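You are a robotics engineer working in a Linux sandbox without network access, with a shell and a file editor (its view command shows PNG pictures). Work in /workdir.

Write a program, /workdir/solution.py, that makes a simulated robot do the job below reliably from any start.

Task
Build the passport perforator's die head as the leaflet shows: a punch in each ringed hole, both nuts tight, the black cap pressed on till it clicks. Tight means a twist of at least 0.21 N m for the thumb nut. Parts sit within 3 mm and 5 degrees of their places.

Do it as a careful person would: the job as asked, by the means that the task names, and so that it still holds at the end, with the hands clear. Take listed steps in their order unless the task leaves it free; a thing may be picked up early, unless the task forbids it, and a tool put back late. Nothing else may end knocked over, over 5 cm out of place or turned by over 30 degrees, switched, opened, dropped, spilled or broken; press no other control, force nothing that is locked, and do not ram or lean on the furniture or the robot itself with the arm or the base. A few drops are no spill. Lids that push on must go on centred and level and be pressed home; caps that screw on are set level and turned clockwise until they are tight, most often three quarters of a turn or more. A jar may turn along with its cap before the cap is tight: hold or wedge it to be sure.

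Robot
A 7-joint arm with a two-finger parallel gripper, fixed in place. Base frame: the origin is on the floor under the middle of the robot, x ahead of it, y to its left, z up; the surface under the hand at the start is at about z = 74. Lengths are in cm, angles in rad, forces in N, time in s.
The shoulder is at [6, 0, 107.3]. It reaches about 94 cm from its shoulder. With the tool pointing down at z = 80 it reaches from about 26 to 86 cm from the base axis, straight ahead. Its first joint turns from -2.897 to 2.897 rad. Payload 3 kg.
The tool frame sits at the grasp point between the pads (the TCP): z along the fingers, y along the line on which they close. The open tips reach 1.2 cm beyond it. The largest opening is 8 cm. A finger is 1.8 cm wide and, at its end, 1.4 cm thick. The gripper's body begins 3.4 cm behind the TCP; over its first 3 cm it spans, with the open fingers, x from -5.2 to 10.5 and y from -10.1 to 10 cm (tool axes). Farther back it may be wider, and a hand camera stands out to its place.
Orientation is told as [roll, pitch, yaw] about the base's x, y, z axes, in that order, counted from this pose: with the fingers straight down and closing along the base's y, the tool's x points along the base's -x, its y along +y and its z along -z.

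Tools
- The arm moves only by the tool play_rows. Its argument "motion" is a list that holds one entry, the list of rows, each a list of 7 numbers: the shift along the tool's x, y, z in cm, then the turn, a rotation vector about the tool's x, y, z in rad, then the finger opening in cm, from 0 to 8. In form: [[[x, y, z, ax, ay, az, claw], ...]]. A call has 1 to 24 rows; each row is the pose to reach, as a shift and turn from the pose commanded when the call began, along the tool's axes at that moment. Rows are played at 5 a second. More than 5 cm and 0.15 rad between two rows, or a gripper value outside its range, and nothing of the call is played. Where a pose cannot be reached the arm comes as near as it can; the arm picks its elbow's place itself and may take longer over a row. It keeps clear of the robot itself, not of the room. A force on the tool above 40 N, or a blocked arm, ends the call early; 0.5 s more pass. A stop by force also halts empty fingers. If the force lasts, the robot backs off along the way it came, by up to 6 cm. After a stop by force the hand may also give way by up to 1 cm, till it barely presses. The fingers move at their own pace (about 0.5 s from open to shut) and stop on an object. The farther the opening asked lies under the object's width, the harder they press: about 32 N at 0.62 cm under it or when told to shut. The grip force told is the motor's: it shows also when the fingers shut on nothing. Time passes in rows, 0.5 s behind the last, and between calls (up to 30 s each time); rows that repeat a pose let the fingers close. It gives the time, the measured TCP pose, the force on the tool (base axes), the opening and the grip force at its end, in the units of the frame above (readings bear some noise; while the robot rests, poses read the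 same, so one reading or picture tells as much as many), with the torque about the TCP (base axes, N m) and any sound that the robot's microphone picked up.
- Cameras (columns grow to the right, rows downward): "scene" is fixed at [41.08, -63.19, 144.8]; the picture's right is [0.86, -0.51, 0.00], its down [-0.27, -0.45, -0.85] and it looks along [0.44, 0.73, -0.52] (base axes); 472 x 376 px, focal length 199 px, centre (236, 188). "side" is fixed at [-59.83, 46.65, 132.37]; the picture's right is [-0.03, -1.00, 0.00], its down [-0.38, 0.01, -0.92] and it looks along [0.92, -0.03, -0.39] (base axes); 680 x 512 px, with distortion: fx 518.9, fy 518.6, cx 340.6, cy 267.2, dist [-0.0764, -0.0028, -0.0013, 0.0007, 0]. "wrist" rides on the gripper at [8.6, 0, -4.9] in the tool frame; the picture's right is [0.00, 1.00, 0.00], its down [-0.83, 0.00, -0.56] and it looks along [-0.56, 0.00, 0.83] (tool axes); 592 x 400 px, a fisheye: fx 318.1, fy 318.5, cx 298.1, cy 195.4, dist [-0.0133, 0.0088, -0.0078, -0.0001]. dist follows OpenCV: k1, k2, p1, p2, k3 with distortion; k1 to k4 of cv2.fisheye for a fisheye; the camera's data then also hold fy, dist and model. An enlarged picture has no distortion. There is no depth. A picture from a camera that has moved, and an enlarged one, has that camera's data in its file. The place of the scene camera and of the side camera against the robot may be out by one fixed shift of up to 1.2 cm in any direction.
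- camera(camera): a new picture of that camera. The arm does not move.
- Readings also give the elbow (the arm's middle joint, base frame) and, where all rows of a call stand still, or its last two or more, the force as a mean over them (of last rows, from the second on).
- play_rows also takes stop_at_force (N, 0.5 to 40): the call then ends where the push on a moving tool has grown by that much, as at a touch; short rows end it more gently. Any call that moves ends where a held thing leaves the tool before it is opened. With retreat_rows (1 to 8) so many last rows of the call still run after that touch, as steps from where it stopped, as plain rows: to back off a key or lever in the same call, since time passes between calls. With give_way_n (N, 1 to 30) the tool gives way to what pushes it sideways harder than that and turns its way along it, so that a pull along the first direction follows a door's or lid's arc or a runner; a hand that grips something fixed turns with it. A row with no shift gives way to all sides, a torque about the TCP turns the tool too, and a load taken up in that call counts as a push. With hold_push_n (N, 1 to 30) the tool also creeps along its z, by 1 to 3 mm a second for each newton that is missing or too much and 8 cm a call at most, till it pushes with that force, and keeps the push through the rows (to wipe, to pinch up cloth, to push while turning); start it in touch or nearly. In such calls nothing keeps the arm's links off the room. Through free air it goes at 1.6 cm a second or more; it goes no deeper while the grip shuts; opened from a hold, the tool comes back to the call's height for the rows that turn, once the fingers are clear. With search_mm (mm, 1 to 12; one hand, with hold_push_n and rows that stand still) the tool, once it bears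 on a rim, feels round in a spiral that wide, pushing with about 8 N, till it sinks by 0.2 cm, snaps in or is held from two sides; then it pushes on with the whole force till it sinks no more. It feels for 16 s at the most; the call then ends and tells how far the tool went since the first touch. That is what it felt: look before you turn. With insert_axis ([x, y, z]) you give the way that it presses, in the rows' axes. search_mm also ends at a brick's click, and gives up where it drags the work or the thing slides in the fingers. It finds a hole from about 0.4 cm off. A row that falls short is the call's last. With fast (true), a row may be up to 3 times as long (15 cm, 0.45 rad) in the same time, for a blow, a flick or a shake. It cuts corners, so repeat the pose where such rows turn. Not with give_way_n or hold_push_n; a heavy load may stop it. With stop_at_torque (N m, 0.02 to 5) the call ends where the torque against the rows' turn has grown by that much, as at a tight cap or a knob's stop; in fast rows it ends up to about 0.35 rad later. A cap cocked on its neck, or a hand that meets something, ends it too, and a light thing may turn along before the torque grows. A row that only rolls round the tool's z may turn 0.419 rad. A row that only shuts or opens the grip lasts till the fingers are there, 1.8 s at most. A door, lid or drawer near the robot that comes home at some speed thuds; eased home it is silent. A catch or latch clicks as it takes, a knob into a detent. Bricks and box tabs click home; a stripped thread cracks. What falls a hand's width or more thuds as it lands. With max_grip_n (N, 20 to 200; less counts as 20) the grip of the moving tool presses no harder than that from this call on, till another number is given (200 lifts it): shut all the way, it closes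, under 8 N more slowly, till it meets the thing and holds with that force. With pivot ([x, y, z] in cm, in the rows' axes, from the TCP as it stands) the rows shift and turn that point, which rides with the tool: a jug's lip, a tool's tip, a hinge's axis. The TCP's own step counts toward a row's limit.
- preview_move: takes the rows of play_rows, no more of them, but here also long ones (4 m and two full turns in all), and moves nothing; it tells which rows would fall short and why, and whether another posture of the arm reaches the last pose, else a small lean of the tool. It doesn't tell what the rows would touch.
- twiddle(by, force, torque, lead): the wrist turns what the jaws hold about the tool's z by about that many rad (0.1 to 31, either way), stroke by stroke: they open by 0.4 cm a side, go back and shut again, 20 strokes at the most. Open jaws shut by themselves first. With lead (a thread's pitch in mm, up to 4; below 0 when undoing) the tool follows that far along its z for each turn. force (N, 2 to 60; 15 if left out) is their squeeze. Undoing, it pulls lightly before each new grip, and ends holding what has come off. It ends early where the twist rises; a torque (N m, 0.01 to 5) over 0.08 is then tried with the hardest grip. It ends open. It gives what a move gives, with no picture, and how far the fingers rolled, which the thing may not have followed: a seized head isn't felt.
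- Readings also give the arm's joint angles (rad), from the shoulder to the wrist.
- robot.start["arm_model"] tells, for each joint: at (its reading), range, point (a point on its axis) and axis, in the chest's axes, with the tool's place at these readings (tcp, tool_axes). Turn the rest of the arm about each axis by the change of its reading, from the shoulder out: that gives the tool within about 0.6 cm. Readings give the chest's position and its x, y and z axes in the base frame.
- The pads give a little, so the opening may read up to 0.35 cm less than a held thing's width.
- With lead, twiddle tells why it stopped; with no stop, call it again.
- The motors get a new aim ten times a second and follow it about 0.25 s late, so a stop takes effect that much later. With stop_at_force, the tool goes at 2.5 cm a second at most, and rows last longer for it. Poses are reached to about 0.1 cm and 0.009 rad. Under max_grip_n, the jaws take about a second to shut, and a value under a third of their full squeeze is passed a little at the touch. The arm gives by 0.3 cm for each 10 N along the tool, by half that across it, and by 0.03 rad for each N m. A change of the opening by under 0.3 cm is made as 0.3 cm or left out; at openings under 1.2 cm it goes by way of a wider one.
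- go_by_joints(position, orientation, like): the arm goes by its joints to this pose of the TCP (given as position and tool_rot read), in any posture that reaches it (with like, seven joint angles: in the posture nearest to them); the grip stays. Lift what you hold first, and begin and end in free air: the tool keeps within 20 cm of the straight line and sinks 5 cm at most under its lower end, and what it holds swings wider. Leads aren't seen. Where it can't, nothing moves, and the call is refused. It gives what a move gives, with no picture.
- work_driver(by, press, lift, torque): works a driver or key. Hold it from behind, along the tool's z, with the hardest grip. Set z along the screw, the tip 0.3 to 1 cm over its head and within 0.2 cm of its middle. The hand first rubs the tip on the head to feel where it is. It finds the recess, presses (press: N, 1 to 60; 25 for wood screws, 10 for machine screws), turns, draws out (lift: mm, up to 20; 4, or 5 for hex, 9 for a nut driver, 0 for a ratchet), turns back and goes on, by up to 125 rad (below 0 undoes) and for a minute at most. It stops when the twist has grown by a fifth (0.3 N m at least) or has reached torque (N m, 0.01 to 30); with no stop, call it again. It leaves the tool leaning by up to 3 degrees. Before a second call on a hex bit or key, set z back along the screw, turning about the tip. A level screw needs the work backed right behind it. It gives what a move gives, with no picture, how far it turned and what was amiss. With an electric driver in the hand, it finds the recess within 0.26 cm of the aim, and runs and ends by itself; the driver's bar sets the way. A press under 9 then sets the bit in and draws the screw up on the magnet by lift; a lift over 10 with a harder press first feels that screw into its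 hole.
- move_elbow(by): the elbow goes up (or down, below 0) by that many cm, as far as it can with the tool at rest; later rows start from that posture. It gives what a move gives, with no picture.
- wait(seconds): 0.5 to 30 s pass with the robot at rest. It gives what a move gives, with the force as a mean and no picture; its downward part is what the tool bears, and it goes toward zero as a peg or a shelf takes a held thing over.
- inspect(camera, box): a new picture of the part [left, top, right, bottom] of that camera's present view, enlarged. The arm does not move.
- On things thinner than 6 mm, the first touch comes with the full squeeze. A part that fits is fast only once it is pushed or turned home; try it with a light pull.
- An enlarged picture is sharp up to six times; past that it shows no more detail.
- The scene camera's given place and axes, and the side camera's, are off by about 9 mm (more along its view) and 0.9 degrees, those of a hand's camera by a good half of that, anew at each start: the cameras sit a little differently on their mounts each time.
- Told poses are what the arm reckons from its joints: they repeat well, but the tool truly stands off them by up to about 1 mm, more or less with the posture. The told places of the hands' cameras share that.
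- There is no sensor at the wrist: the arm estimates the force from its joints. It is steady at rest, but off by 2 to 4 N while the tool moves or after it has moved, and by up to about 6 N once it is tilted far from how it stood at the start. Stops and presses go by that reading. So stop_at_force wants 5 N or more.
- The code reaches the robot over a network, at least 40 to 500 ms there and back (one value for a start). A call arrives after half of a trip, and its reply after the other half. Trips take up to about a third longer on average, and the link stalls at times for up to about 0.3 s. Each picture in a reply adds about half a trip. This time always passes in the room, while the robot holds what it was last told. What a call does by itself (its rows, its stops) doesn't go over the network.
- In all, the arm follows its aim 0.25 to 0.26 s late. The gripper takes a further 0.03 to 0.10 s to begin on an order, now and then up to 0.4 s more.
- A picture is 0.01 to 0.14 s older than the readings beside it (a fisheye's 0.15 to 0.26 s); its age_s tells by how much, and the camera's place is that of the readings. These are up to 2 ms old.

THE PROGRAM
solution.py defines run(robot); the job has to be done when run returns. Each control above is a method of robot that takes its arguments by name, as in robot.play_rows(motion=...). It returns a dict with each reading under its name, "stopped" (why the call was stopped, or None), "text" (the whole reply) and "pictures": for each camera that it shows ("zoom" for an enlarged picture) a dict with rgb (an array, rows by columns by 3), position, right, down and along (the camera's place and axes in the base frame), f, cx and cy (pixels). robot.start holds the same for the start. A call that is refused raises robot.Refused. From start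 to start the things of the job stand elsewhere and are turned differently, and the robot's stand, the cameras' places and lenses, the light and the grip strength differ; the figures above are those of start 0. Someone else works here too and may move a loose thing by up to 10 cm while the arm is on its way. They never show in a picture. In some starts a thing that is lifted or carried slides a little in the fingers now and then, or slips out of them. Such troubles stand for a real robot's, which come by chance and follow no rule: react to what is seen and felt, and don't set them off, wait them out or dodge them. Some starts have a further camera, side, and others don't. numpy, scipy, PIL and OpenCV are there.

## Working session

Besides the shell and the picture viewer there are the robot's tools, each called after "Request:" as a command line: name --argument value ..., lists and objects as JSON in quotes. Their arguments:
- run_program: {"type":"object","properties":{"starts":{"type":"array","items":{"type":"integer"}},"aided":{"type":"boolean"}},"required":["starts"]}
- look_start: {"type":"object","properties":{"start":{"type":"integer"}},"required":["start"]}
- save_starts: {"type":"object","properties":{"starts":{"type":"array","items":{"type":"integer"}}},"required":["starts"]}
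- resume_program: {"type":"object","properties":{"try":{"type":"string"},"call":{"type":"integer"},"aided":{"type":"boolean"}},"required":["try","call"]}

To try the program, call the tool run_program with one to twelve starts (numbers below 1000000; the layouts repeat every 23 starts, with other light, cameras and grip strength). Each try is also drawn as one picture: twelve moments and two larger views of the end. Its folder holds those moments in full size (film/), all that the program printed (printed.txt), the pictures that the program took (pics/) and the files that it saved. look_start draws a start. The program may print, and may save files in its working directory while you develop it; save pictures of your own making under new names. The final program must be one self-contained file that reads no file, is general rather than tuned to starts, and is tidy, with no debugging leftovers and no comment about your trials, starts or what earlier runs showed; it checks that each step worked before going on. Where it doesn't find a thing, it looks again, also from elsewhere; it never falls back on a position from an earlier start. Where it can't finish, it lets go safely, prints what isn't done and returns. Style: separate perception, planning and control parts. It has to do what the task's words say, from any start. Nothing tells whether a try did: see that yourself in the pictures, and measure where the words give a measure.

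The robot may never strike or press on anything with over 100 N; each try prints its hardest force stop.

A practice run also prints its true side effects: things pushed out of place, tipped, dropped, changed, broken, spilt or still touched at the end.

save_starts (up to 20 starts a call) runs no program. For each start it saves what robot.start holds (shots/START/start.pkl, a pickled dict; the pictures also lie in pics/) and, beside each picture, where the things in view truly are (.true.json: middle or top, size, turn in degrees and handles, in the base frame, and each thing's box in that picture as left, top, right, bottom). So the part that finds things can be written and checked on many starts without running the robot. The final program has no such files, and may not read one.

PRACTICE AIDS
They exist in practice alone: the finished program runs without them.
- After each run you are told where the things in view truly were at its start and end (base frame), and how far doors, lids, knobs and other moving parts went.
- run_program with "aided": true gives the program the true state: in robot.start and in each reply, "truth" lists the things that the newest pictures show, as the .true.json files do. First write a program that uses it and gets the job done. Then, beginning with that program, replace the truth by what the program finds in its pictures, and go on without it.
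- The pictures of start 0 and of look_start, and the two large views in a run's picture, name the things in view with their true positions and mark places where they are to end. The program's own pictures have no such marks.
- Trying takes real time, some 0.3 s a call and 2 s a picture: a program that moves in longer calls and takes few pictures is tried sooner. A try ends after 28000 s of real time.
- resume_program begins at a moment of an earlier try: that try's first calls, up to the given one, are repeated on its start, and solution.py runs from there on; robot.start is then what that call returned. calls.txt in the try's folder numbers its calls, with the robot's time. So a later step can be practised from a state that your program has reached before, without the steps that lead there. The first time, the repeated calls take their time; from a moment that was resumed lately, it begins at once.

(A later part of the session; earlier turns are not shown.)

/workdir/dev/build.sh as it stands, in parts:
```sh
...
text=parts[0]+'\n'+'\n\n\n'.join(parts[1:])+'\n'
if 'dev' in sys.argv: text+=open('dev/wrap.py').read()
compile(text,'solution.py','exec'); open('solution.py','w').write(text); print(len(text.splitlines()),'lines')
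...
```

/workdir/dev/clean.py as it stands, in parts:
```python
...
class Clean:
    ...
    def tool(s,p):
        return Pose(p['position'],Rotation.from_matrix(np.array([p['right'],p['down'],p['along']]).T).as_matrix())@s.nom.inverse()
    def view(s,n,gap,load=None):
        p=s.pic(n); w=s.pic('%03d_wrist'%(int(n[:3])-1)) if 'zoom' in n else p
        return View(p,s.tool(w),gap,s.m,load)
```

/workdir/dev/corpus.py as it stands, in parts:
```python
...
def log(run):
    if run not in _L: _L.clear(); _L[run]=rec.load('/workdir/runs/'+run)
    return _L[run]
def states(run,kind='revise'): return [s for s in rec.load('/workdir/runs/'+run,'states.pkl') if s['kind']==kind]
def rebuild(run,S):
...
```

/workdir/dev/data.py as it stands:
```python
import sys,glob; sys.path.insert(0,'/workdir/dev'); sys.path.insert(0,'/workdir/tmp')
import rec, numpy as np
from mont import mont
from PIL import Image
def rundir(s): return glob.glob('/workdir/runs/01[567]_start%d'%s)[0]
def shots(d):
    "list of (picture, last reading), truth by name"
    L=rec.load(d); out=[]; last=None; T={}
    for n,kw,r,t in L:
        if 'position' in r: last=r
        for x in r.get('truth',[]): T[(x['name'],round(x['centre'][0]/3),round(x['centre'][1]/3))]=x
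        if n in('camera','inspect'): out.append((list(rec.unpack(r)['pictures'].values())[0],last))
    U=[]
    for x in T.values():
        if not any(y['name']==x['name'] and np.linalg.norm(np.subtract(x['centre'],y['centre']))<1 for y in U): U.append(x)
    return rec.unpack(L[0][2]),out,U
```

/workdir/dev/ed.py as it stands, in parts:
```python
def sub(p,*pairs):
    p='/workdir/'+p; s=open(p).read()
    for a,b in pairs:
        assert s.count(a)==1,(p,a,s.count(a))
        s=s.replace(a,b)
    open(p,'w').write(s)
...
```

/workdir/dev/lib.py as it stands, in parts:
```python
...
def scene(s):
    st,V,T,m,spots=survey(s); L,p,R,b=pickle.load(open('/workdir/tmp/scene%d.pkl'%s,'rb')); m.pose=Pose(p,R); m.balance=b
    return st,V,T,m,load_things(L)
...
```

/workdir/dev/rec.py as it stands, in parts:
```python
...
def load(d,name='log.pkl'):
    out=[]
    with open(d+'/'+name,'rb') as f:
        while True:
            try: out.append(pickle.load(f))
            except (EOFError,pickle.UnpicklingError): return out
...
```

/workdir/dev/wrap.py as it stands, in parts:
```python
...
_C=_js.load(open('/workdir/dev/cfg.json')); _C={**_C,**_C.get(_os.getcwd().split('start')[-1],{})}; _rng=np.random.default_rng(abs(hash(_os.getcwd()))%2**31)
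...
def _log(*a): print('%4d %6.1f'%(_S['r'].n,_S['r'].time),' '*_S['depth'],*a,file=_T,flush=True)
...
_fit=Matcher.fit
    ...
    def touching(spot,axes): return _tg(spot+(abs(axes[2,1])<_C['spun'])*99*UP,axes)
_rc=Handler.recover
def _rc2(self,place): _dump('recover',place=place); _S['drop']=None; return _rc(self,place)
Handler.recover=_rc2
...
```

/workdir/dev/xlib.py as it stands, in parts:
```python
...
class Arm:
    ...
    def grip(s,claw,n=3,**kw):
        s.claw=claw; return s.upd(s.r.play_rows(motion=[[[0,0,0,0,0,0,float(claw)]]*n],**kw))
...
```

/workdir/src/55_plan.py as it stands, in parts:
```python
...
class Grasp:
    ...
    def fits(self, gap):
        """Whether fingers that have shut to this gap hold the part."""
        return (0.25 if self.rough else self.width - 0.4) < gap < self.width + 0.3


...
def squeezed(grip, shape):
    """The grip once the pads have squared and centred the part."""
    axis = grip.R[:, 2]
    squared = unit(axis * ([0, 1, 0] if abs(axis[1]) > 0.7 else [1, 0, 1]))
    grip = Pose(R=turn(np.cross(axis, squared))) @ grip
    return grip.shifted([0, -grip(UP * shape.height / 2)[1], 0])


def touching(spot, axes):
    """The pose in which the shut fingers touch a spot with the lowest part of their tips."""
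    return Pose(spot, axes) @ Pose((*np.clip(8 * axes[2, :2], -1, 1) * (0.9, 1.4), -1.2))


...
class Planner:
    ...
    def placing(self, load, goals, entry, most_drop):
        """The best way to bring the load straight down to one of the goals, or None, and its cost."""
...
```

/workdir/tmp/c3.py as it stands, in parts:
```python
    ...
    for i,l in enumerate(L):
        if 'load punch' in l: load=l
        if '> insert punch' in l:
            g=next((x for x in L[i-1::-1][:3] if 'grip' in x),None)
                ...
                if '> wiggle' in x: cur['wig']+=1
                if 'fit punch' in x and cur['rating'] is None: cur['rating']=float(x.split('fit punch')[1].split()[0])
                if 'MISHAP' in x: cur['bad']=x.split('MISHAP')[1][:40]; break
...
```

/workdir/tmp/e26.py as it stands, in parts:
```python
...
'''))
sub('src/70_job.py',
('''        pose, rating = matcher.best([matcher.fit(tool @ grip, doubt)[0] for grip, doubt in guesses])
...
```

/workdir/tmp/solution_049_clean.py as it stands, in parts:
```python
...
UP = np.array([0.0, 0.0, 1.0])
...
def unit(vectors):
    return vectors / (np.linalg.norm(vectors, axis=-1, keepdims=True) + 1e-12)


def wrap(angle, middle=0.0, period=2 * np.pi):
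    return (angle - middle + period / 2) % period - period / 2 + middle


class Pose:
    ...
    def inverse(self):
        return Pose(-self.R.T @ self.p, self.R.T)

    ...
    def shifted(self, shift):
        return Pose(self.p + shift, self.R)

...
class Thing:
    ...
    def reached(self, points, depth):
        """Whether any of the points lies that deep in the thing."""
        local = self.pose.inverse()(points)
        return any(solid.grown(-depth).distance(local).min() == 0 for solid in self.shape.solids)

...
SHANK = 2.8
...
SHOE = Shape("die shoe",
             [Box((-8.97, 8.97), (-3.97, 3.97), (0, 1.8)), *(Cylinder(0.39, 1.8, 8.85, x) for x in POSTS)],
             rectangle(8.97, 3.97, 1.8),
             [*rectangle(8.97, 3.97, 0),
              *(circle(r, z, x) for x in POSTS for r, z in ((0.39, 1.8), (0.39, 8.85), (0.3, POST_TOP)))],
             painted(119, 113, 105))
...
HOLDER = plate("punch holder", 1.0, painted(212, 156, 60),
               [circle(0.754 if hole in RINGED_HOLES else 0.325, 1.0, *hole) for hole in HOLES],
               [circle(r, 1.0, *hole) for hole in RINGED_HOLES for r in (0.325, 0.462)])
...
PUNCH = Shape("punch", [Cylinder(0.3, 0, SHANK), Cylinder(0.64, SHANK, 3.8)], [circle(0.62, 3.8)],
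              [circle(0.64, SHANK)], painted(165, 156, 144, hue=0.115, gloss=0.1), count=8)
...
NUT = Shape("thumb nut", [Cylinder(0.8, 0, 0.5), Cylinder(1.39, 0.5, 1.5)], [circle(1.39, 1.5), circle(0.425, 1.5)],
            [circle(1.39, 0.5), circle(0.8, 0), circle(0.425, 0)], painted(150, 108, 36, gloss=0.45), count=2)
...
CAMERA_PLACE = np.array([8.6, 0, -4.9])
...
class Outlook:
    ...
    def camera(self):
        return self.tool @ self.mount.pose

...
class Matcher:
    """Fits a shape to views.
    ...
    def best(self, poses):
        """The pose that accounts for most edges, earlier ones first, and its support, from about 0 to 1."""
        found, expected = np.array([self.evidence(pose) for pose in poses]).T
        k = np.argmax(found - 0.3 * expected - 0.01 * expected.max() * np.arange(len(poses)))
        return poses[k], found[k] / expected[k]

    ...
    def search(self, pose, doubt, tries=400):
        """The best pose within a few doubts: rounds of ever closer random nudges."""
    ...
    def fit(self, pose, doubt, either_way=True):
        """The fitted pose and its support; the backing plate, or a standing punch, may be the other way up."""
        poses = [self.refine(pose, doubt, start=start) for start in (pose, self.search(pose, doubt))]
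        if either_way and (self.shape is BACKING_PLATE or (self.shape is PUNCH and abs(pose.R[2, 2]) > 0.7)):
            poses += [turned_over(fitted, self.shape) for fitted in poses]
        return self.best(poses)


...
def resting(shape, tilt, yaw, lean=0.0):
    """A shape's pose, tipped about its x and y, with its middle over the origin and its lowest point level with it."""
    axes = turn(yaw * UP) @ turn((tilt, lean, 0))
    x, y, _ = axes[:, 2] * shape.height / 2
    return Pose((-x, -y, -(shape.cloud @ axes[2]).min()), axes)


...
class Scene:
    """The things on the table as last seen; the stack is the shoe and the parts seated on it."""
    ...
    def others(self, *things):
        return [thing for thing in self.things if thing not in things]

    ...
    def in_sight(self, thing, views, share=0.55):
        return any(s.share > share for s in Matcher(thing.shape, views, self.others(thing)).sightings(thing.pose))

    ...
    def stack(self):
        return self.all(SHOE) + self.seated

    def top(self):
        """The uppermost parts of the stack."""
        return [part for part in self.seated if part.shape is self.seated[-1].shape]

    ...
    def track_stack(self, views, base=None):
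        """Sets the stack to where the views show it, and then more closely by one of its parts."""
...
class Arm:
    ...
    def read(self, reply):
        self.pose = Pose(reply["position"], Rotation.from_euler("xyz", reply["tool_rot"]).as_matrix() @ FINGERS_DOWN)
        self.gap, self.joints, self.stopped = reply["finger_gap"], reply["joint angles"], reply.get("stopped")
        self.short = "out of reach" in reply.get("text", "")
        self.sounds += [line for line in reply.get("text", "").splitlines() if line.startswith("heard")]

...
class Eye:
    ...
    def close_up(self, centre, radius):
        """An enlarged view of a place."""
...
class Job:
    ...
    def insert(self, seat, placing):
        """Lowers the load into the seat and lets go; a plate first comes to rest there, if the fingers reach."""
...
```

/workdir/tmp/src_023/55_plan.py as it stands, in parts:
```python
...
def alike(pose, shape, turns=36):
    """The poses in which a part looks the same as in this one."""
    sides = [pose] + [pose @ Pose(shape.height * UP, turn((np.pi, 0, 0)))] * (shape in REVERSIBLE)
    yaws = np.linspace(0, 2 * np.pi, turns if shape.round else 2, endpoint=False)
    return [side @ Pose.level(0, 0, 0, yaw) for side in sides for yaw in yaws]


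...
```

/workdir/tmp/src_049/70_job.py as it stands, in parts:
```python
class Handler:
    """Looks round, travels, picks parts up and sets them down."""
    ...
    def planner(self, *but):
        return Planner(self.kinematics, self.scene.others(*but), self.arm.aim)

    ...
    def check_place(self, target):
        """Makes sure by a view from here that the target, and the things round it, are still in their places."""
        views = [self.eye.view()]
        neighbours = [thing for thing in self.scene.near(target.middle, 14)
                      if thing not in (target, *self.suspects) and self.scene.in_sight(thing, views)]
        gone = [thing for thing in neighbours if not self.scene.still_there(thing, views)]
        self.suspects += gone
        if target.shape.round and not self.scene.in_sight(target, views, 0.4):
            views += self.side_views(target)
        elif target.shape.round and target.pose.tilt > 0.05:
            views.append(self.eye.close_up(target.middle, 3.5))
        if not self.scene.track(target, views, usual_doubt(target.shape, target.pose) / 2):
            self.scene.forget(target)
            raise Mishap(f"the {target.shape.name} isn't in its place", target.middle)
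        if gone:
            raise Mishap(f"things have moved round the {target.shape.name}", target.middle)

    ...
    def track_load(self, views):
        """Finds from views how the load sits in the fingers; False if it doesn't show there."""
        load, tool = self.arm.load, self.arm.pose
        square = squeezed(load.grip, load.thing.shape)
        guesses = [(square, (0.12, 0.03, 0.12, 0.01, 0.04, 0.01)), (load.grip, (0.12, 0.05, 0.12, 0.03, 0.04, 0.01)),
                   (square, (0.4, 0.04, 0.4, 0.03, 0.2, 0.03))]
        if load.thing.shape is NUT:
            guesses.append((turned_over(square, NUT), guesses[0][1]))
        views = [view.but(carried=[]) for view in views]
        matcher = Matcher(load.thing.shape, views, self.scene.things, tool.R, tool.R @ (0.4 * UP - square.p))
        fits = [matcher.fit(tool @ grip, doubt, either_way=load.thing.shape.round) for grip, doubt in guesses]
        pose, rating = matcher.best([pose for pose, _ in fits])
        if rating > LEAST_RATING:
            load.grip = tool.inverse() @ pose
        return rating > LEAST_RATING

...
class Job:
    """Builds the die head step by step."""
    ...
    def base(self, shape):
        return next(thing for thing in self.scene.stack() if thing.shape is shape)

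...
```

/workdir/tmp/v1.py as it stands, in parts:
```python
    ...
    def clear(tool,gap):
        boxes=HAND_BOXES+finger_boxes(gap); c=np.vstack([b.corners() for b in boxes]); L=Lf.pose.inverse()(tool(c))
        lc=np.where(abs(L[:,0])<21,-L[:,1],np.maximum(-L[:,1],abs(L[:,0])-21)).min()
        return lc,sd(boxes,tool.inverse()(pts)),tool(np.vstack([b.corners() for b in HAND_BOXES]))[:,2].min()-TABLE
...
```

```bash
cd /workdir; sed -i "s/if 'fit punch' in x and/if re.search(r'fit punch -?[0-9]',x) and/; s/if 'load punch' in l:/if re.search(r'load punch -?[0-9]',l):/; s/if '> insert punch' in l:/if '> insert punch[' in l:/" tmp/c3.py; export OMP_NUM_THREADS=1 OPENBLAS_NUM_THREADS=1; timeout 500 python tmp/c3.py | cut -c1-2500
```

```text
600
confirm ratings pct [0.05  0.31  0.329 0.35  0.39  0.42  0.51  0.57 ]
[('036_start54', '121', 0.37, ''), ('036_start56', '147', 0.41, ''), ('036_start57', '132', 0.32, ''), ('039_start1', '129', 0.38, ''), ('039_start1', '164', 0.41, ''), ('039_start17', '191', 0.4, ''), ('039_start18', '186', 0.38, ''), ('039_start20', '138', 0.2, " the punch isn't in it"), ('039_start20', '273', 0.39, ''), ('039_start8', '142', 0.4, ''), ('039_start8', '206', 0.35, ''), ('040_start1', '160', 0.35, ''), ('040_start1', '297', 0.39, ''), ('040_start100', '434', 0.41, ''), ('040_start102', '190', 0.39, ''), ('040_start17', '152', 0.4, ''), ('040_start17', '262', 0.36, ''), ('040_start3', '162', 0.4, ''), ('041_start62', '138', 0.38, ''), ('041_start63', '206', 0.38, ''), ('041_start64', '194', 0.31, ''), ('041_start65', '138', 0.37, ''), ('041_start65', '172', 0.4, ''), ('041_start66', '137', 0.37, ''), ('041_start69', '206', 0.4, ''), ('043_start70', '236', 0.4, ''), ('043_start73', '181', 0.4, ''), ('043_start73', '198', 0.41, ''), ('043_start76',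 '181', 0.4, ''), ('043_start78', '169', 0.4, ''), ('045_start17', '307', 0.33, ''), ('045_start2', '372', 0.4, ''), ('045_start21', '334', 0.39, ''), ('045_start8', '289', 0.34, ''), ('045_start8', '327', 0.41, ''), ('045_start8', '363', 0.34, ''), ('046_start80', '143', 0.41, ''), ('046_start80', '166', 0.34, ''), ('046_start84', '192', 0.39, ''), ('046_start85', '147', 0.39, ''), ('046_start86', '139', 0.37, ''), ('046_start86', '173', 0.37, ''), ('046_start86', '190', 0.31, ''), ('046_start87', '194', 0.35, ''), ('047_start82', '218', 0.4, ''), ('047_start82', '235', 0.39, ''), ('047_start87', '177', 0.41, ''), ('047_start87', '196', 0.37, ''), ('047_start87', '255', 0.05, " the punch isn't in it"), ('047_start90', '146', 0.41, ''), ('047_start91', '214', 0.38, ''), ('047_start93', '144', 0.37, ''), ('047_start96', '199', 0.39, ''), ('047_start96', '218', 0.3, '')]
 221  412.6   = drop 0.90 [45.01 45.07 77.12]/[0.   0.   2.31] grip [-0.04  0.02  3.72]/[ 0.   -0.01 -0.  ]  221  412.6    load punch 0.64 d [-0.1   0.07 -0.08] [-0.01 -0.   -0.  ] err 
```

```bash
cd /workdir; cat > tmp/c4.py <<'E'
import pickle,re,numpy as np,sys
sys.path.insert(0,'/workdir/dev')
from lib import *
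rows=pickle.load(open('/workdir/tmp/rows.pkl','rb'))
num=lambda s:np.array([float(x) for x in s.split()])
print('wiggles',sum(c['wig']>0 for c in rows),'of',len(rows))
out=[]
for c in rows:
    if not c['grip'] or not c['load']: continue
    m=re.search(r'grip \[(.*?)\]/\[(.*?)\]',c['grip']); p,a=num(m[1]),num(m[2])
    F=[]
    key=c['run']
    if key not in globals().setdefault('cache',{}):
        cache.clear(); 
        with open('/workdir/runs/'+key+'/fits.pkl','rb') as f:
            while True:
                try: x=pickle.load(f); F.append(x) if x['caller']=='track_load' and x['shape']=='punch' else 0
                except EOFError: break
        cache[key]=F
    F=[x for x in cache[key] if x['n']==int(c['n'])]
    if not F: continue
    toolR=F[0]['axes'][:3,:3]; ax0=toolR.T@F[0]['prior'][1][:,2]
    pitch0=np.arctan2(-ax0[2],ax0[0]); fits=[(np.arctan2(-(toolR.T@x['pose'][1][:,2])[2],(toolR.T@x['pose'][1][:,2])[0]),x['rating']) for x in F]
    out.append((pitch0,key,c['n'],fits,c['wig'],c['rating'],c['bad'][:25]))
P=np.array([o[0] for o in out]); print(np.histogram(P,np.arange(-.5,3.2,.2)))
for o in sorted(out):
    if o[0]<1.0 or o[4]: print('%.2f'%o[0],o[1],o[2],' '.join('%.2f:%.2f'%f for f in o[3]),'wig',o[4],o[5],o[6])
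E
export OMP_NUM_THREADS=1 OPENBLAS_NUM_THREADS=1; timeout 500 python tmp/c4.py | cut -c1-200 | head -80
```

```text
wiggles 39 of 600
(array([  0,   0,   0,   0,  11,   6,   0,   5,   9,  23, 532,   4,   4,   6,   0,   0,   0,   0]), array([-0.5, -0.3, -0.1,  0.1,  0.3,  0.5,  0.7,  0.9,  1.1,  1.3,  1.5,  1.7,  1.9,  2.1,  2.3,  2.
0.39 047_start87 290 0.44:0.63 0.43:0.62 0.36:0.63 wig 0 0.63 
0.39 039_start12 522 0.38:0.71 0.36:0.75 0.35:0.77 wig 0 0.67 
0.39 040_start17 313 0.37:0.53 0.40:0.52 0.39:0.57 wig 0 0.65 
0.39 043_start72 334 0.47:0.74 0.45:0.69 0.49:0.75 wig 2 0.79 
0.39 042_start12 184 0.45:0.71 0.38:0.68 0.37:0.69 wig 0 0.8 
0.39 040_start100 556 0.36:0.55 0.47:0.62 0.48:0.58 wig 1 0.81 
0.39 040_start104 276 0.37:0.66 0.37:0.65 0.36:0.66 wig 0 0.65 
0.39 039_start20 178 0.44:0.66 0.45:0.66 0.45:0.70 wig 0 0.81 
0.39 036_start52 1055 0.47:0.85 0.47:0.86 0.46:0.83 wig 1 0.76 
0.39 041_start60 276 0.37:0.63 0.37:0.66 0.36:0.67 wig 0 0.66 
0.40 040_start12 304 0.47:0.76 0.45:0.74 0.46:0.76 wig 0 0.81 
0.53 045_start21 388 0.53:0.75 0.49:0.73 0.57:0.79 wig 0 0.78 
0.53 040_start103 340 0.52:0.68 0.52:0.71 0.49:0.80 wig 0 0.7 
0.53 040_start17 383 0.56:0.81 0.59:0.82 0.58:0.82 wig 0 0.76 
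0.65 039_start5 231 0.65:0.78 0.65:0.77 0.64:0.78 wig 0 0.63 
0.66 040_start1 380 0.63:0.57 0.69:0.71 0.64:0.83 wig 0 0.65 
0.66 043_start72 303 0.65:0.79 0.65:0.79 0.65:0.79 wig 0 0.78 
1.55 039_start8 206 1.53:0.77 1.53:0.77 1.52:0.76 wig 2 0.35 
1.57 039_start17 137 1.54:0.65 1.54:0.65 1.53:0.66 wig 1 0.43 
1.57 039_start20 120 1.57:0.58 1.55:0.56 1.54:0.58 wig 1 0.49 
1.57 036_start53 217 1.57:0.69 1.57:0.68 1.55:0.71 wig 1 0.52 
1.57 039_start1 145 1.56:0.72 1.55:0.74 1.54:0.74 wig 3 None  the punch doesn't go hom
1.57 043_start74 205 1.57:0.70 1.58:0.70 1.54:0.74 wig 3 0.52 
1.57 036_start59 208 1.62:0.64 1.62:0.64 1.64:0.65 wig 1 0.5 
1.57 039_start8 242 1.58:0.65 1.58:0.65 1.55:0.69 wig 2 0.46 
1.57 041_start66 173 1.59:0.64 1.58:0.65 1.56:0.69 wig 3 0.44 
1.57 043_start72 260 1.58:0.70 1.57:0.70 1.55:0.73 wig 3 None  the punch doesn't go hom
1.57 046_start80 143 1.56:0.72 1.56:0.72 1.57:0.74 wig 3 0.41 
1.57 046_start84 192 1.58:0.75 1.58:0.74 1.60:0.77 wig 1 0.39 
1.57 046_start84 228 1.57:0.69 1.57:0.69 1.58:0.71 wig 1 0.52 
1.57 047_start90 146 1.54:0.77 1.56:0.76 1.53:0.77 wig 1 0.41 
1.57 047_start95 208 1.57:0.73 1.57:0.73 1.56:0.78 wig 1 0.44 
1.57 036_start57 200 1.61:0.61 1.61:0.61 1.62:0.62 wig 1 0.53 
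1.57 039_start20 138 1.56:0.60 1.56:0.60 1.54:0.64 wig 3 0.2  the punch isn't in its s
1.57 047_start95 146 1.57:0.73 1.58:0.72 1.55:0.79 wig 3 0.45 
1.57 047_start96 254 1.57:0.56 1.57:0.56 1.56:0.59 wig 1 0.48 
1.57 036_start53 162 1.56:0.60 1.56:0.63 1.55:0.63 wig 1 0.54 
1.57 039_start8 192 1.56:0.76 1.56:0.74 1.55:0.80 wig 3 None  the punch doesn't go hom
1.57 039_start1 182 1.57:0.64 1.58:0.63 1.55:0.64 wig 1 0.53 
1.57 036_start53 182 1.58:0.63 1.56:0.65 1.56:0.69 wig 1 0.51 
1.58 040_start102 190 1.58:0.62 1.58:0.64 1.56:0.65 wig 3 0.39 
1.58 040_start1 177 1.55:0.72 1.57:0.71 1.53:0.76 wig 3 None  the punch doesn't go hom
1.58 043_start74 148 1.57:0.70 1.57:0.69 1.57:0.70 wig 1 0.45 
1.58 036_start57 148 1.62:0.77 1.62:0.78 1.63:0.78 wig 1 0.48 
1.58 045_start8 418 1.58:0.64 1.58:0.65 1.58:0.66 wig 1 0.51 
1.58 036_start58 140 1.60:0.60 1.58:0.62 1.54:0.64 wig 2 0.55 
1.76 040_start1 194 1.76:0.62 1.76:0.62 1.76:0.62 wig 3 None  the punch doesn't go hom
1.76 039_start1 164 1.79:0.63 1.79:0.65 1.80:0.62 wig 1 0.41 
1.87 036_start53 260 1.88:0.49 1.89:0.52 1.83:0.49 wig 1 0.52 
2.01 047_start87 255 1.98:0.52 2.00:0.57 1.95:0.59 wig 2 0.05  the punch isn't in its s
2.22 043_start77 126 2.22:0.54 2.21:0.55 2.19:0.56 wig 1 0.45 
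2.22 039_start8 122 2.19:0.72 2.19:0.72 2.18:0.72 wig 1 0.46 
2.23 039_start1 309 2.18:0.62 2.18:0.63 2.18:0.63 wig 1 0.5 
```

```bash
cd /workdir; cut -c1-220 dev/corpus.py | head -40; cut -c1-200 dev/rec.py; sed -n 398,429p src/55_plan.py
```

```text
"revise states of earlier tries as offline cases"
from lib import *
_L={}
def log(run):
    if run not in _L: _L.clear(); _L[run]=rec.load('/workdir/runs/'+run)
    return _L[run]
def states(run,kind='revise'): return [s for s in rec.load('/workdir/runs/'+run,'states.pkl') if s['kind']==kind]
def rebuild(run,S):
    L=log(run); m=Mount(toolpose(L[0][2]),rec.unpack(L[1][2])['pictures']['wrist']); m.pose=Pose(*S['mount'][:2]); m.balance=S['mount'][2]
    sc=Scene(); sc.things=load_things(S['things']); sc.seated=[sc.things[i] for i in S['seated']]; sc.table=TableTop.__new__(TableTop); vars(sc.table).update(S['table'])
    if 'cloud' not in S['table']:
        g=np.stack(np.meshgrid(*[np.arange(a,b,.4) for a,b in zip(sc.table.low,sc.table.high)]),-1).reshape(-1,2); g=g[(g@sc.table.outline[:,:2].T+sc.table.outline[:,2]).max(1)<0]; g=np.vstack([g[ConvexHull(g).vertices],
    load=None
    if S['load']: t,p,R,w=S['load']; load=Load(load_things([t])[0],Pose(p,R),w); sc.held=[load.thing]
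    V=[]; T=[]
    for c in S.get('views',[]):
        last=[r for n,kw,r,t in L[:c] if 'position' in r][-1]; V.append(View(list(rec.unpack(L[c][2])['pictures'].values())[0],toolpose(last),last['finger_gap'],m,load))
        for x in L[c][2].get('truth') or []:
            if not any(y['name']==x['name'] and np.linalg.norm(np.subtract(y['centre'],x['centre']))<.3 for y in T): T.append(x)
    return sc,V,T,m
def unknown(sc,T):
    "true things that the scene doesn't have"
    return [x for x in T if x['name'] in NAME and NAME[x['name']] is not SHOE and not any(np.linalg.norm(t.middle-x['centre'])<.6 for t in sc.all(NAME[x['name']]))]
"dev only: records every call of a try (log.pkl, one pickle after the other)"
import pickle, time, cv2, numpy as np
def pack(r):
    r=dict(r); pics={}
    for k,p in (r.get('pictures') or {}).items():
        p=dict(p); p['rgb']=cv2.imencode('.png',np.ascontiguousarray(p['rgb']),[cv2.IMWRITE_PNG_COMPRESSION,1])[1]; pics[k]=p
    r['pictures']=pics; return r
def unpack(r):
    r=dict(r); r['pictures']={k:dict(p,rgb=cv2.imdecode(p['rgb'],1)) for k,p in r.get('pictures',{}).items()}; return r
def load(d,name='log.pkl'):
    out=[]
    with open(d+'/'+name,'rb') as f:
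        while True:
            try: out.append(pickle.load(f))
            except (EOFError,pickle.UnpicklingError): return out
class Rec:
    def __init__(s,robot):
        s._r=robot; s.start=robot.start; s.Refused=robot.Refused; s._f=open('log.pkl','wb'); s.truth=robot.start.get('truth'); s.n=0; s.time=0; s._put('start',{},robot.start)
    def _put(s,n,kw,r): pickle.dump((n,kw,pack(r),time.time()),s._f); s._f.flush()
    def __getattr__(s,n):
        f=getattr(s._r,n)
        def call(**kw):
            s.n+=1
            try: r=f(**kw)
            except s.Refused as e: s._put(n,kw,{'refused':str(e)}); raise
            s._put(n,kw,r); s.time=r.get('time',s.time); s.truth=r.get('truth',s.truth); return r
        return call
        for lift in (0, 3, 6, 10, 15):
            lifted = (pose.raised(lift) for pose in path)
            if all(self.room(pose, gap, load) > 1.8 and hand_height(pose, gap, load) > 1.8 for pose in lifted):
                return lift
        return None

    def viewpoints(self, centre, distance, gap):
        """Hand poses from which the camera sees a place from several sides."""
        poses = []
        for spin, lean in ((-3.0, 0.15), (-1.5, 0.4), (0.0, 0.45), (1.4, 0.35)):
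            axes = hand_axes(self.kinematics.bearing(centre) - spin, CAMERA_SLANT - lean)
            pose = Pose(centre - axes @ (CAMERA_PLACE + distance * CAMERA_AHEAD), axes)
            inward = unit((self.kinematics.points[0] - centre) * [1, 1, 0])
            for pull, rise in ((0, 0), (-8, 0), (7, 3), (14, 6), (21, 9)):
                near = pose.shifted(inward * pull + UP * rise)
                if self.strain(near) < 0.8 and self.clearance(near, gap, 2.0) > 1.9:
                    poses.append(near)
                    break
        return poses if self.kinematics.spin(self.start) < -0.8 else poses[::-1]

    def free_spots(self, shape, table, near):
        """Level poses on the table with room round them for a part and the fingers, the handiest first."""
        outline = shape.bounds.grown(2.5).surface(1.5)
        outline = outline[outline[:, 2] == outline[:, 2].min()]
        taken = cKDTree(self.points[:2].T)
        bearings = self.kinematics.bearing(near) + np.arange(-1.2, 1.21, 0.06)
        yaws = (0,) if shape.round else np.arange(4) * np.pi / 4
        spots = [Pose.level(*self.kinematics.from_polar(radius, bearing, 0, 0).p[:2], TABLE, bearing + yaw)
                 for radius in range(42, 75, 4) for bearing in bearings for yaw in yaws]
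        spots.sort(key=lambda spot: np.linalg.norm(spot.p - near))
        return (spot for spot in spots
                if table.inset(spot(outline)) > 0 and taken.query(spot(outline)[:, :2])[0].min() > 1.2)
```

```bash
cd /workdir; cat > tmp/c5.py <<'E'
import sys; sys.path.insert(0,'/workdir/dev')
from corpus import *
import os
out=[]; t0=time.time()
for d in sorted(glob.glob('/workdir/runs/04*_start*'))[::-1]:
    run=os.path.basename(d)
    if not os.path.exists(d+'/states.pkl') or not os.path.exists(d+'/log.pkl'): continue
    n=0
    for S in states(run):
        if not S['seated'] or S['things'][S['seated'][-1]][0]!='punch' or len(S['views'])>9: continue
        shoe=[t for t in S['things'] if t[0]=='die shoe'][0]; dist=np.linalg.norm((shoe[1]-S['centre'])[:2])
        if dist>S['radius']+5: continue
        sc,V,T,m=rebuild(run,S)
        if not sc.track_stack(V): continue
        r=[(round(float(Matcher(PUNCH,V,sc.others(p)).fit(p.pose,(0.04,0.04,0.03,0,0,0))[1]),2),sc.in_sight(p,V)) for p in sc.top()]
        out.append((run,S['n'],round(dist),len(V),bool(S['load']),r)); n+=1
        if n>=2: break
    if time.time()-t0>420: break
for o in out:
    if min(x[0] for x in o[5])<0.45: print(*o[:5],[x[0] if x[1] else -x[0] for x in o[5]])
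a=np.array([x[0] for o in out for x in o[5] if x[1]]); print(len(out),len(a),np.percentile(a,[0,1,2,5,10,50,90]))
E
export OMP_NUM_THREADS=1 OPENBLAS_NUM_THREADS=1; timeout 540 python tmp/c5.py | cut -c1-200 | tail -40
```

```text
046_start86 273 15 4 False [0.41, 0.42, 0.4, 0.4, 0.42, 0.46, 0.51, 0.46]
043_start72 215 14 8 False [-0.57, 0.35, 0.38]
041_start60 263 19 4 False [0.47, 0.53, 0.48, 0.4, 0.36, 0.42, 0.38]
040_start103 305 12 4 False [0.44, 0.48, 0.45, 0.43, 0.5, 0.51, 0.44]
040_start1 263 10 4 False [0.44, 0.47, 0.51, 0.52]
24 108 [0.35  0.361 0.38  0.4   0.427 0.52  0.593]
```

```bash
cd /workdir; python - <<'E'
import sys; sys.path.insert(0,'dev')
from ed import sub
sub('src/55_plan.py',('''def touching(spot, axes):''','''def end_on(grip, shape):
    """Whether a part is a punch that is held so that its head hides its shank from the camera."""
    return shape is PUNCH and grip.R[:, 2] @ unit(CAMERA_PLACE - grip(SHANK * UP)) > 0.96


def touching(spot, axes):'''))
sub('src/70_job.py',('''        load, tool = self.arm.load, self.arm.pose
        square = squeezed(load.grip, load.thing.shape)
''','''        load, tool, shape = self.arm.load, self.arm.pose, self.arm.load.thing.shape
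        square = squeezed(load.grip, shape)
'''),('''        if load.thing.shape is NUT:
            guesses.append''','''        if shape is NUT:
            guesses.append'''),
('''Matcher(load.thing.shape, views, self.scene.things, tool.R''','''Matcher(shape, views, self.scene.things, tool.R'''),
('''either_way=load.thing.shape.round) for''','''either_way=shape.round) for'''),
('''        pose, rating = matcher.best([pose for pose, _ in fits])
''','''        pose, rating = matcher.best([pose for pose, _ in fits])
        if end_on(square, shape) and end_on(tool.inverse() @ pose, shape):  # Its tilt then doesn't show, and is kept.
            pose, rating = matcher.fit(tool @ square, (0.3, 0.04, 0.3, 0.005, 0.005, 0.005), either_way=False)
'''),
('''        views = [self.eye.view()]
        self.scene.track_stack(views)
        pose = self.scene.locate''','''        views = [self.eye.view()]
        if part.shape is PUNCH:
            views.append(self.eye.close_up(part.pose(PUNCH.height * UP), 3.2))
        self.scene.track_stack(views)
        pose = self.scene.locate'''))
s=open('dev/wrap.py').read()
add='''_pl=Job.placing
def _pl2(self,seat,planner,load,turns=36):
    if seat.shape is PUNCH and _S.get('step') in _C.get('topple',()) and _S.get('toppled')!=_S['step']:
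        H=self.base(HOLDER).pose; ring=H((*seat.place[:2],1.0)); goals=[]
        for yaw in np.arange(16)*np.pi/8+.1:
            p=resting(PUNCH,np.pi/2-.12,yaw); p=p.shifted(ring-p(3.3*UP)*[1,1,0]+.03*UP); tip=H.inverse()(p.p)
            if abs(tip[0])<8 and abs(tip[1])<2.5 and not any(t.reached(p(PUNCH.cloud),-.12) for t in self.scene.stack() if t.shape in (PUNCH,SHOE)): goals+=alike(p,PUNCH,turns)
        if goals: return planner.placing(load,goals,.5,.3)
    return _pl(self,seat,planner,load,turns)
Job.placing=_pl2
_cf=Job.confirm
def _cf2(self,seat,part):
    if _S.get('step') in _C.get('topple',()) and _S.get('toppled')!=_S['step']: _S['toppled']=_S['step']; _log('DROP toppled',part.pose.tilt)
    return _cf(self,seat,part)
Job.confirm=_cf2
_lc=Scene.locate
def _lc2(self,thing,views,doubt):
    if thing.shape is PUNCH and thing in self.seated:
        _log('RATED',*['%.2f'%_fit(Matcher(PUNCH,V,self.others(thing)),thing.pose,doubt)[1] for V in (views[:1],views[1:],views) if V],'true',[(x['centre'],x['tilt']) for x in (_S['r'].truth or []) if x['name']=='die punch' and np.linalg.norm(x['centre']-thing.middle)<2.9 and x['tilt']>20])
    return _lc(self,thing,views,doubt)
Scene.locate=_lc2
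'''
s=s.replace("_rc=Handler.recover\n",add+"_rc=Handler.recover\n"); open('dev/wrap.py','w').write(s)
E
echo '{"topple":[5,7,9,11],"stop":13,"1":{"topple":[6,8,10,12]},"3":{"topple":[6,8,10,12]},"20":{"topple":[6,8,10,12]}}' > dev/cfg.json; dev/build.sh dev; python - <<'E'
import pickle,sys
sys.path.insert(0,'/workdir/dev')
import rec
L=rec.load('/workdir/runs/048_start5'); print([x for x in L[0][2]['truth']][:2])
E
```

```text
2721 lines
[{'name': 'die shoe', 'centre': [57.0, 34.5, 78.5], 'size': [18.0, 8.0, 9.0], 'yaw': -39.0, 'tilt': 0, 'foot_top_z': [74.0, 83.0]}, {'name': 'die plate', 'centre': [27.0, 37.7, 74.3], 'size': [16.6, 5.6, 0.6], 'yaw': -54.0, 'tilt': 0, 'foot_top_z': [74.0, 74.6]}]
```

Request:
run_program --starts '[0,1,2,3,20,13]' --aided true

```text
start 0: the program ran to its end; ended at 879 s after 408 calls; force stops 0; side effects: none; picture: runs/050_start0/film.png
truly, at the start (base frame, cm): die shoe middle [41.6, 42.2, 78.5], turned 136.0 degrees; die plate middle [33.6, 30.8, 74.3], turned -66.0 degrees; punch holder middle [18.3, 58.4, 75.5], turned 86.0 degrees; backing plate middle [25.2, 81.6, 75.9], turned -8.0 degrees; die punch middle [65.2, 18.5, 75.9], turned 161.0 degrees; die punch middle [49.4, 53.2, 75.9], turned -46.0 degrees; die punch middle [58.1, 48.2, 75.9], turned 131.0 degrees; die punch middle [69.1, 17.6, 75.9], turned 11.0 degrees; die punch middle [49.4, 25.3, 75.9], turned 96.0 degrees; die punch middle [46.3, 18.9, 75.9], turned 146.0 degrees; die punch middle [82.4, 34.1, 75.9], turned 5.0 degrees; die punch middle [57.0, 42.2, 75.9], turned -122.0 degrees; urethane spring middle [28.5, 50.4, 75.2], turned -178.0 degrees; urethane spring middle [53.9, 36.6, 75.2], turned 28.0 degrees; thumb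 nut middle [80.7, 28.9, 74.7], turned -3.0 degrees; thumb nut middle [59.2, 23.8, 74.7], turned 130.0 degrees
truly, at the end (base frame, cm): die shoe middle [41.6, 42.2, 78.5], turned 136.0 degrees; die plate middle [41.6, 42.2, 76.1], turned -44.0 degrees; punch holder middle [41.6, 42.2, 79.4], turned -44.0 degrees; backing plate middle [25.2, 81.6, 75.9], turned -8.0 degrees; die punch middle [43.1, 40.8, 79.0], turned -40.0 degrees; die punch middle [40.3, 41.0, 79.0], turned -122.0 degrees; die punch middle [39.9, 46.5, 79.0], turned -37.0 degrees; die punch middle [42.8, 43.5, 79.0], turned 37.0 degrees; die punch middle [43.3, 38.0, 79.0], turned 163.0 degrees; die punch middle [45.8, 40.6, 79.0], turned 73.0 degrees; die punch middle [37.3, 43.9, 79.0], turned 151.0 degrees; die punch middle [40.1, 43.6, 79.0], turned 126.0 degrees; urethane spring middle [36.6, 47.2, 77.6], turned 172.0 degrees; urethane spring middle [46.6, 37.3, 77.6], turned 23.0 degrees; thumb nut middle [80.7, 28.9, 74.7], turned -3.0 degrees; thumb nut middle [59.2, 23.8, 74.7], turned 130.0 degrees
Stopped: dev stop. Not done: seat a backing plate (1x), seat a thumb nut (2x), run down a thumb nut (2x), tighten a thumb nut (2x), seat a cap (1x), press the cap home (1x).
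calls 408 sim 878 real 1095 cpu 147 drops 0 MB 208

start 1: the program ran to its end; ended at 376 s after 151 calls; force stops 0; side effects: none; picture: runs/050_start1/film.png
truly, at the start (base frame, cm): die shoe middle [24.6, 44.4, 78.5], turned -178.0 degrees; die plate middle [7.5, 53.9, 75.1], turned 43.0 degrees; punch holder middle [12.6, 71.2, 75.9], turned -45.0 degrees; backing plate middle [3.2, 70.7, 76.2], turned 136.0 degrees; die punch middle [64.2, 34.8, 75.9], turned -35.0 degrees; die punch middle [60.1, 31.1, 75.9], turned -77.0 degrees; die punch middle [70.5, 42.0, 75.9], turned 98.0 degrees; die punch middle [74.3, 50.4, 75.9], turned -2.0 degrees; die punch middle [33.7, 24.0, 75.9], turned 152.0 degrees; die punch middle [41.2, 36.5, 75.9], turned 130.0 degrees; die punch middle [46.5, 36.1, 75.9], turned -36.0 degrees; die punch middle [33.4, 64.6, 75.9], turned -78.0 degrees; urethane spring middle [42.5, 14.6, 75.2], turned 150.0 degrees; urethane spring middle [34.6, 56.4, 75.2], turned 178.0 degrees; thumb nut middle [48.1, 26.1, 74.7], turned 154.0 degrees; thumb nut middle [62.5, 24.0, 74.7], turned 9.0 degrees
truly, at the end (base frame, cm): die shoe middle [24.3, 44.1, 78.5], turned -179.0 degrees; die plate middle [24.4, 44.1, 81.8], turned 1.0 degrees; punch holder middle [12.6, 71.2, 75.9], turned -45.0 degrees; backing plate middle [3.2, 70.7, 76.2], turned 136.0 degrees; die punch middle [64.2, 34.8, 75.9], turned -35.0 degrees; die punch middle [60.1, 31.1, 75.9], turned -77.0 degrees; die punch middle [70.5, 42.0, 75.9], turned 98.0 degrees; die punch middle [74.3, 50.4, 75.9], turned -2.0 degrees; die punch middle [33.7, 24.0, 75.9], turned 152.0 degrees; die punch middle [41.2, 36.5, 75.9], turned 130.0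 degrees; die punch middle [46.5, 36.1, 75.9], turned -36.0 degrees; die punch middle [33.4, 64.6, 75.9], turned -78.0 degrees; urethane spring middle [42.5, 14.6, 75.2], turned 150.0 degrees; urethane spring middle [34.6, 56.4, 75.2], turned 178.0 degrees; thumb nut middle [48.1, 26.1, 74.7], turned 154.0 degrees; thumb nut middle [62.5, 24.0, 74.7], turned 9.0 degrees
Stopped: the die plate slipped out of the fingers. Not done: seat a die plate (1x), seat a spring (2x), seat a punch holder (1x), seat a punch (8x), seat a backing plate (1x), seat a thumb nut (2x), run down a thumb nut (2x), tighten a thumb nut (2x), seat a cap (1x), press the cap home (1x).
calls 151 sim 376 real 502 cpu 118 drops 0 MB 208

start 2: the program ran to its end; ended at 1078 s after 486 calls; force stops 0; side effects: none; picture: runs/050_start2/film.png
truly, at the start (base frame, cm): die shoe middle [49.7, 37.4, 78.5], turned -148.0 degrees; die plate middle [20.8, 47.3, 75.1], turned 93.0 degrees; punch holder middle [28.5, 57.5, 75.9], turned -37.0 degrees; backing plate middle [33.7, 64.6, 76.2], turned -37.0 degrees; die punch middle [75.8, 7.2, 75.9], turned -135.0 degrees; die punch middle [49.2, 53.8, 75.9], turned -109.0 degrees; die punch middle [41.3, 43.8, 75.9], turned -17.0 degrees; die punch middle [40.1, 21.2, 75.9], turned -48.0 degrees; die punch middle [78.4, 10.0, 75.9], turned 118.0 degrees; die punch middle [68.9, 33.6, 75.9], turned 27.0 degrees; die punch middle [52.8, 26.2, 75.9], turned -167.0 degrees; die punch middle [61.4, 21.6, 75.9], turned -57.0 degrees; urethane spring middle [58.2, 18.6, 75.2], turned 159.0 degrees; urethane spring middle [52.2, 14.0, 75.2], turned 127.0 degrees; thumb nut middle [58.5, 32.7, 74.7], turned 180.0 degrees; thumb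 nut middle [65.4, 14.9, 74.7], turned 119.0 degrees
truly, at the end (base frame, cm): die shoe middle [49.7, 37.4, 78.5], turned -148.0 degrees; die plate middle [49.7, 37.4, 76.1], turned 32.0 degrees; punch holder middle [49.6, 37.4, 79.4], turned -148.0 degrees; backing plate middle [33.7, 64.6, 76.2], turned -37.0 degrees; die punch middle [47.8, 36.3, 79.0], turned 91.0 degrees; die punch middle [50.6, 35.9, 79.0], turned -105.0 degrees; die punch middle [48.7, 38.9, 79.0], turned -157.0 degrees; die punch middle [52.3, 41.1, 79.0], turned 42.0 degrees; die punch middle [47.0, 33.6, 79.0], turned -177.0 degrees; die punch middle [45.1, 36.6, 79.0], turned -122.0 degrees; die punch middle [51.4, 38.5, 79.0], turned 77.0 degrees; die punch middle [54.2, 38.1, 79.0], turned 168.0 degrees; urethane spring middle [43.8, 33.6, 77.6], turned -172.0 degrees; urethane spring middle [55.6, 41.1, 77.6], turned 170.0 degrees; thumb nut middle [58.5, 32.7, 74.7], turned 180.0 degrees; thumb nut middle [65.4, 14.9, 74.7], turned 119.0 degrees
Stopped: dev stop. Not done: seat a backing plate (1x), seat a thumb nut (2x), run down a thumb nut (2x), tighten a thumb nut (2x), seat a cap (1x), press the cap home (1x).
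calls 486 sim 1078 real 1493 cpu 291 drops 0 MB 215

start 3: the program ran to its end; ended at 1487 s after 678 calls; force stops 0; side effects: none; picture: runs/050_start3/film.png
truly, at the start (base frame, cm): die shoe middle [39.7, 35.7, 78.5], turned -116.0 degrees; die plate middle [20.0, 58.4, 75.6], turned -32.0 degrees; punch holder middle [34.4, 48.5, 74.5], turned 56.0 degrees; backing plate middle [27.4, 77.7, 76.2], turned -10.0 degrees; die punch middle [59.4, 45.1, 75.9], turned -123.0 degrees; die punch middle [73.0, 21.9, 75.9], turned 26.0 degrees; die punch middle [80.8, 40.7, 75.9], turned -146.0 degrees; die punch middle [68.8, 18.0, 75.9], turned -40.0 degrees; die punch middle [51.3, 32.6, 75.9], turned -120.0 degrees; die punch middle [67.8, 39.9, 75.9], turned -148.0 degrees; die punch middle [58.1, 21.6, 75.9], turned -96.0 degrees; die punch middle [49.9, 28.0, 75.9], turned -129.0 degrees; urethane spring middle [44.5, 56.9, 75.2], turned -161.0 degrees; urethane spring middle [60.7, 13.2, 75.2], turned 138.0 degrees; thumb nut middle [50.4, 22.1, 74.7], turned 147.0 degrees; thumb nut middle [54.6, 43.8, 74.7], turned -95.0 degrees
truly, at the end (base frame, cm): die shoe middle [39.6, 35.7, 78.5], turned -115.0 degrees; die plate middle [39.6, 35.7, 76.1], turned 64.0 degrees; punch holder middle [39.6, 35.7, 79.4], turned 65.0 degrees; backing plate middle [27.4, 77.7, 76.2], turned -10.0 degrees; die punch middle [38.6, 33.8, 79.0], turned 40.0 degrees; die punch middle [39.7, 40.3, 79.0], turned 55.0 degrees; die punch middle [39.4, 31.2, 79.0], turned 57.0 degrees; die punch middle [41.2, 34.9, 79.0], turned -106.0 degrees; die punch middle [43.0, 38.8, 79.0], turned 54.0 degrees; die punch middle [36.2, 32.6, 79.0],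 turned -96.0 degrees; die punch middle [38.0, 36.4, 79.0], turned 74.0 degrees; die punch middle [40.5, 37.6, 79.0], turned -15.0 degrees; urethane spring middle [36.6, 29.4, 77.6], turned 108.0 degrees; urethane spring middle [42.6, 42.0, 77.6], turned 177.0 degrees; thumb nut middle [50.4, 22.1, 74.7], turned 147.0 degrees; thumb nut middle [54.6, 43.8, 74.7], turned -95.0 degrees
Stopped: dev stop. Not done: seat a backing plate (1x), seat a thumb nut (2x), run down a thumb nut (2x), tighten a thumb nut (2x), seat a cap (1x), press the cap home (1x).
calls 678 sim 1487 real 1986 cpu 311 drops 0 MB 217

start 20: the program ran to its end; ended at 822 s after 391 calls; force stops 0; side effects: none; picture: runs/050_start20/film.png
truly, at the start (base frame, cm): die shoe middle [47.9, 44.0, 78.5], turned 143.0 degrees; die plate middle [23.9, 37.4, 74.3], turned -33.0 degrees; punch holder middle [33.2, 57.1, 75.9], turned -11.0 degrees; backing plate middle [44.7, 31.1, 74.8], turned 140.0 degrees; die punch middle [35.6, 20.4, 75.9], turned 54.0 degrees; die punch middle [80.7, 16.7, 75.9], turned -169.0 degrees; die punch middle [48.4, 18.3, 75.9], turned 118.0 degrees; die punch middle [60.6, 6.9, 75.9], turned 75.0 degrees; die punch middle [62.4, 12.6, 75.9], turned -137.0 degrees; die punch middle [65.4, 33.8, 75.9], turned 174.0 degrees; die punch middle [64.4, 8.3, 75.9], turned -88.0 degrees; die punch middle [73.3, 9.7, 75.9], turned -131.0 degrees; urethane spring middle [39.3, 22.4, 75.2], turned -23.0 degrees; urethane spring middle [53.6, 6.2, 75.2], turned 103.0 degrees; thumb nut middle [53.5, 22.6, 74.7], turned -59.0 degrees; thumb nut middle [92.4, 14.4, 74.7], turned 136.0 degrees
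truly, at the end (base frame, cm): die shoe middle [47.9, 44.0, 78.5], turned 143.0 degrees; die plate middle [47.9, 44.1, 76.1], turned -37.0 degrees; punch holder middle [47.9, 44.1, 79.4], turned -37.0 degrees; backing plate middle [44.7, 31.1, 74.8], turned 140.0 degrees; die punch middle [45.6, 48.0, 79.0], turned 58.0 degrees; die punch middle [52.4, 43.0, 79.0], turned 135.0 degrees; die punch middle [47.2, 44.6, 80.4], turned 56.0 degrees; die punch middle [49.0, 45.5, 79.0], turned 136.0 degrees; die punch middle [46.8, 42.6, 79.0], turned -129.0 degrees; die punch middle [50.3, 40.1, 79.0], turned -117.0 degrees; die punch middle [50.8, 55.4, 74.5], turned 16.0 degrees; die punch middle [49.6, 42.8, 79.0], turned 159.0 degrees; urethane spring middle [42.3, 48.2, 77.6], turned 4.0 degrees; urethane spring middle [53.5, 39.8, 77.6], turned 141.0 degrees; thumb nut middle [53.5, 22.6, 74.7], turned -59.0 degrees; thumb nut middle [92.4, 14.4, 74.7], turned 136.0 degrees
Stopped: the punch can't be grasped. Not done: seat a punch (1x), seat a backing plate (1x), seat a thumb nut (2x), run down a thumb nut (2x), tighten a thumb nut (2x), seat a cap (1x), press the cap home (1x).
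calls 391 sim 822 real 1083 cpu 174 drops 0 MB 216

start 13: the program ran to its end; ended at 1435 s after 612 calls; force stops 0; side effects: none; picture: runs/050_start13/film.png
truly, at the start (base frame, cm): die shoe middle [33.4, 52.5, 78.5], turned 140.0 degrees; die plate middle [-0.6, 60.8, 75.3], turned 27.0 degrees; punch holder middle [13.7, 45.5, 74.5], turned 38.0 degrees; backing plate middle [11.9, 82.9, 76.2], turned 125.0 degrees; die punch middle [17.4, 40.4, 75.9], turned 142.0 degrees; die punch middle [24.6, 46.0, 75.9], turned 114.0 degrees; die punch middle [21.5, 35.0, 75.9], turned -69.0 degrees; die punch middle [66.2, 26.8, 75.9], turned 115.0 degrees; die punch middle [39.5, 41.2, 75.9], turned -65.0 degrees; die punch middle [58.4, 20.6, 75.9], turned -92.0 degrees; die punch middle [45.9, 17.1, 75.9], turned -160.0 degrees; die punch middle [41.0, 11.3, 75.9], turned 166.0 degrees; urethane spring middle [36.3, 38.4, 75.2], turned -157.0 degrees; urethane spring middle [62.8, 39.7, 75.2], turned -72.0 degrees; thumb nut middle [56.6, 16.3, 74.7], turned 61.0 degrees; thumb nut middle [53.4, 10.9, 74.7], turned -169.0 degrees
truly, at the end (base frame, cm): die shoe middle [33.4, 52.5, 78.5], turned 140.0 degrees; die plate middle [33.4, 52.5, 76.1], turned -40.0 degrees; punch holder middle [33.4, 52.5, 79.4], turned -41.0 degrees; backing plate middle [11.9, 82.9, 76.2], turned 125.0 degrees; die punch middle [34.5, 53.9, 79.0], turned 10.0 degrees; die punch middle [32.2, 51.1, 79.0], turned 40.0 degrees; die punch middle [35.3, 48.4, 79.0], turned 171.0 degrees; die punch middle [29.0, 53.9, 79.0], turned 118.0 degrees; die punch middle [31.8, 53.9, 79.0], turned -27.0 degrees; die punch middle [31.3, 56.6, 79.0], turned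 -88.0 degrees; die punch middle [34.9, 51.1, 79.0], turned 132.0 degrees; die punch middle [37.7, 51.1, 79.0], turned 94.0 degrees; urethane spring middle [28.1, 57.1, 77.6], turned -135.0 degrees; urethane spring middle [38.7, 47.9, 77.6], turned -66.0 degrees; thumb nut middle [56.6, 16.3, 74.7], turned 61.0 degrees; thumb nut middle [53.4, 10.9, 74.7], turned -169.0 degrees
Stopped: dev stop. Not done: seat a backing plate (1x), seat a thumb nut (2x), run down a thumb nut (2x), tighten a thumb nut (2x), seat a cap (1x), press the cap home (1x).
calls 612 sim 1435 real 1780 cpu 369 drops 0 MB 253
```

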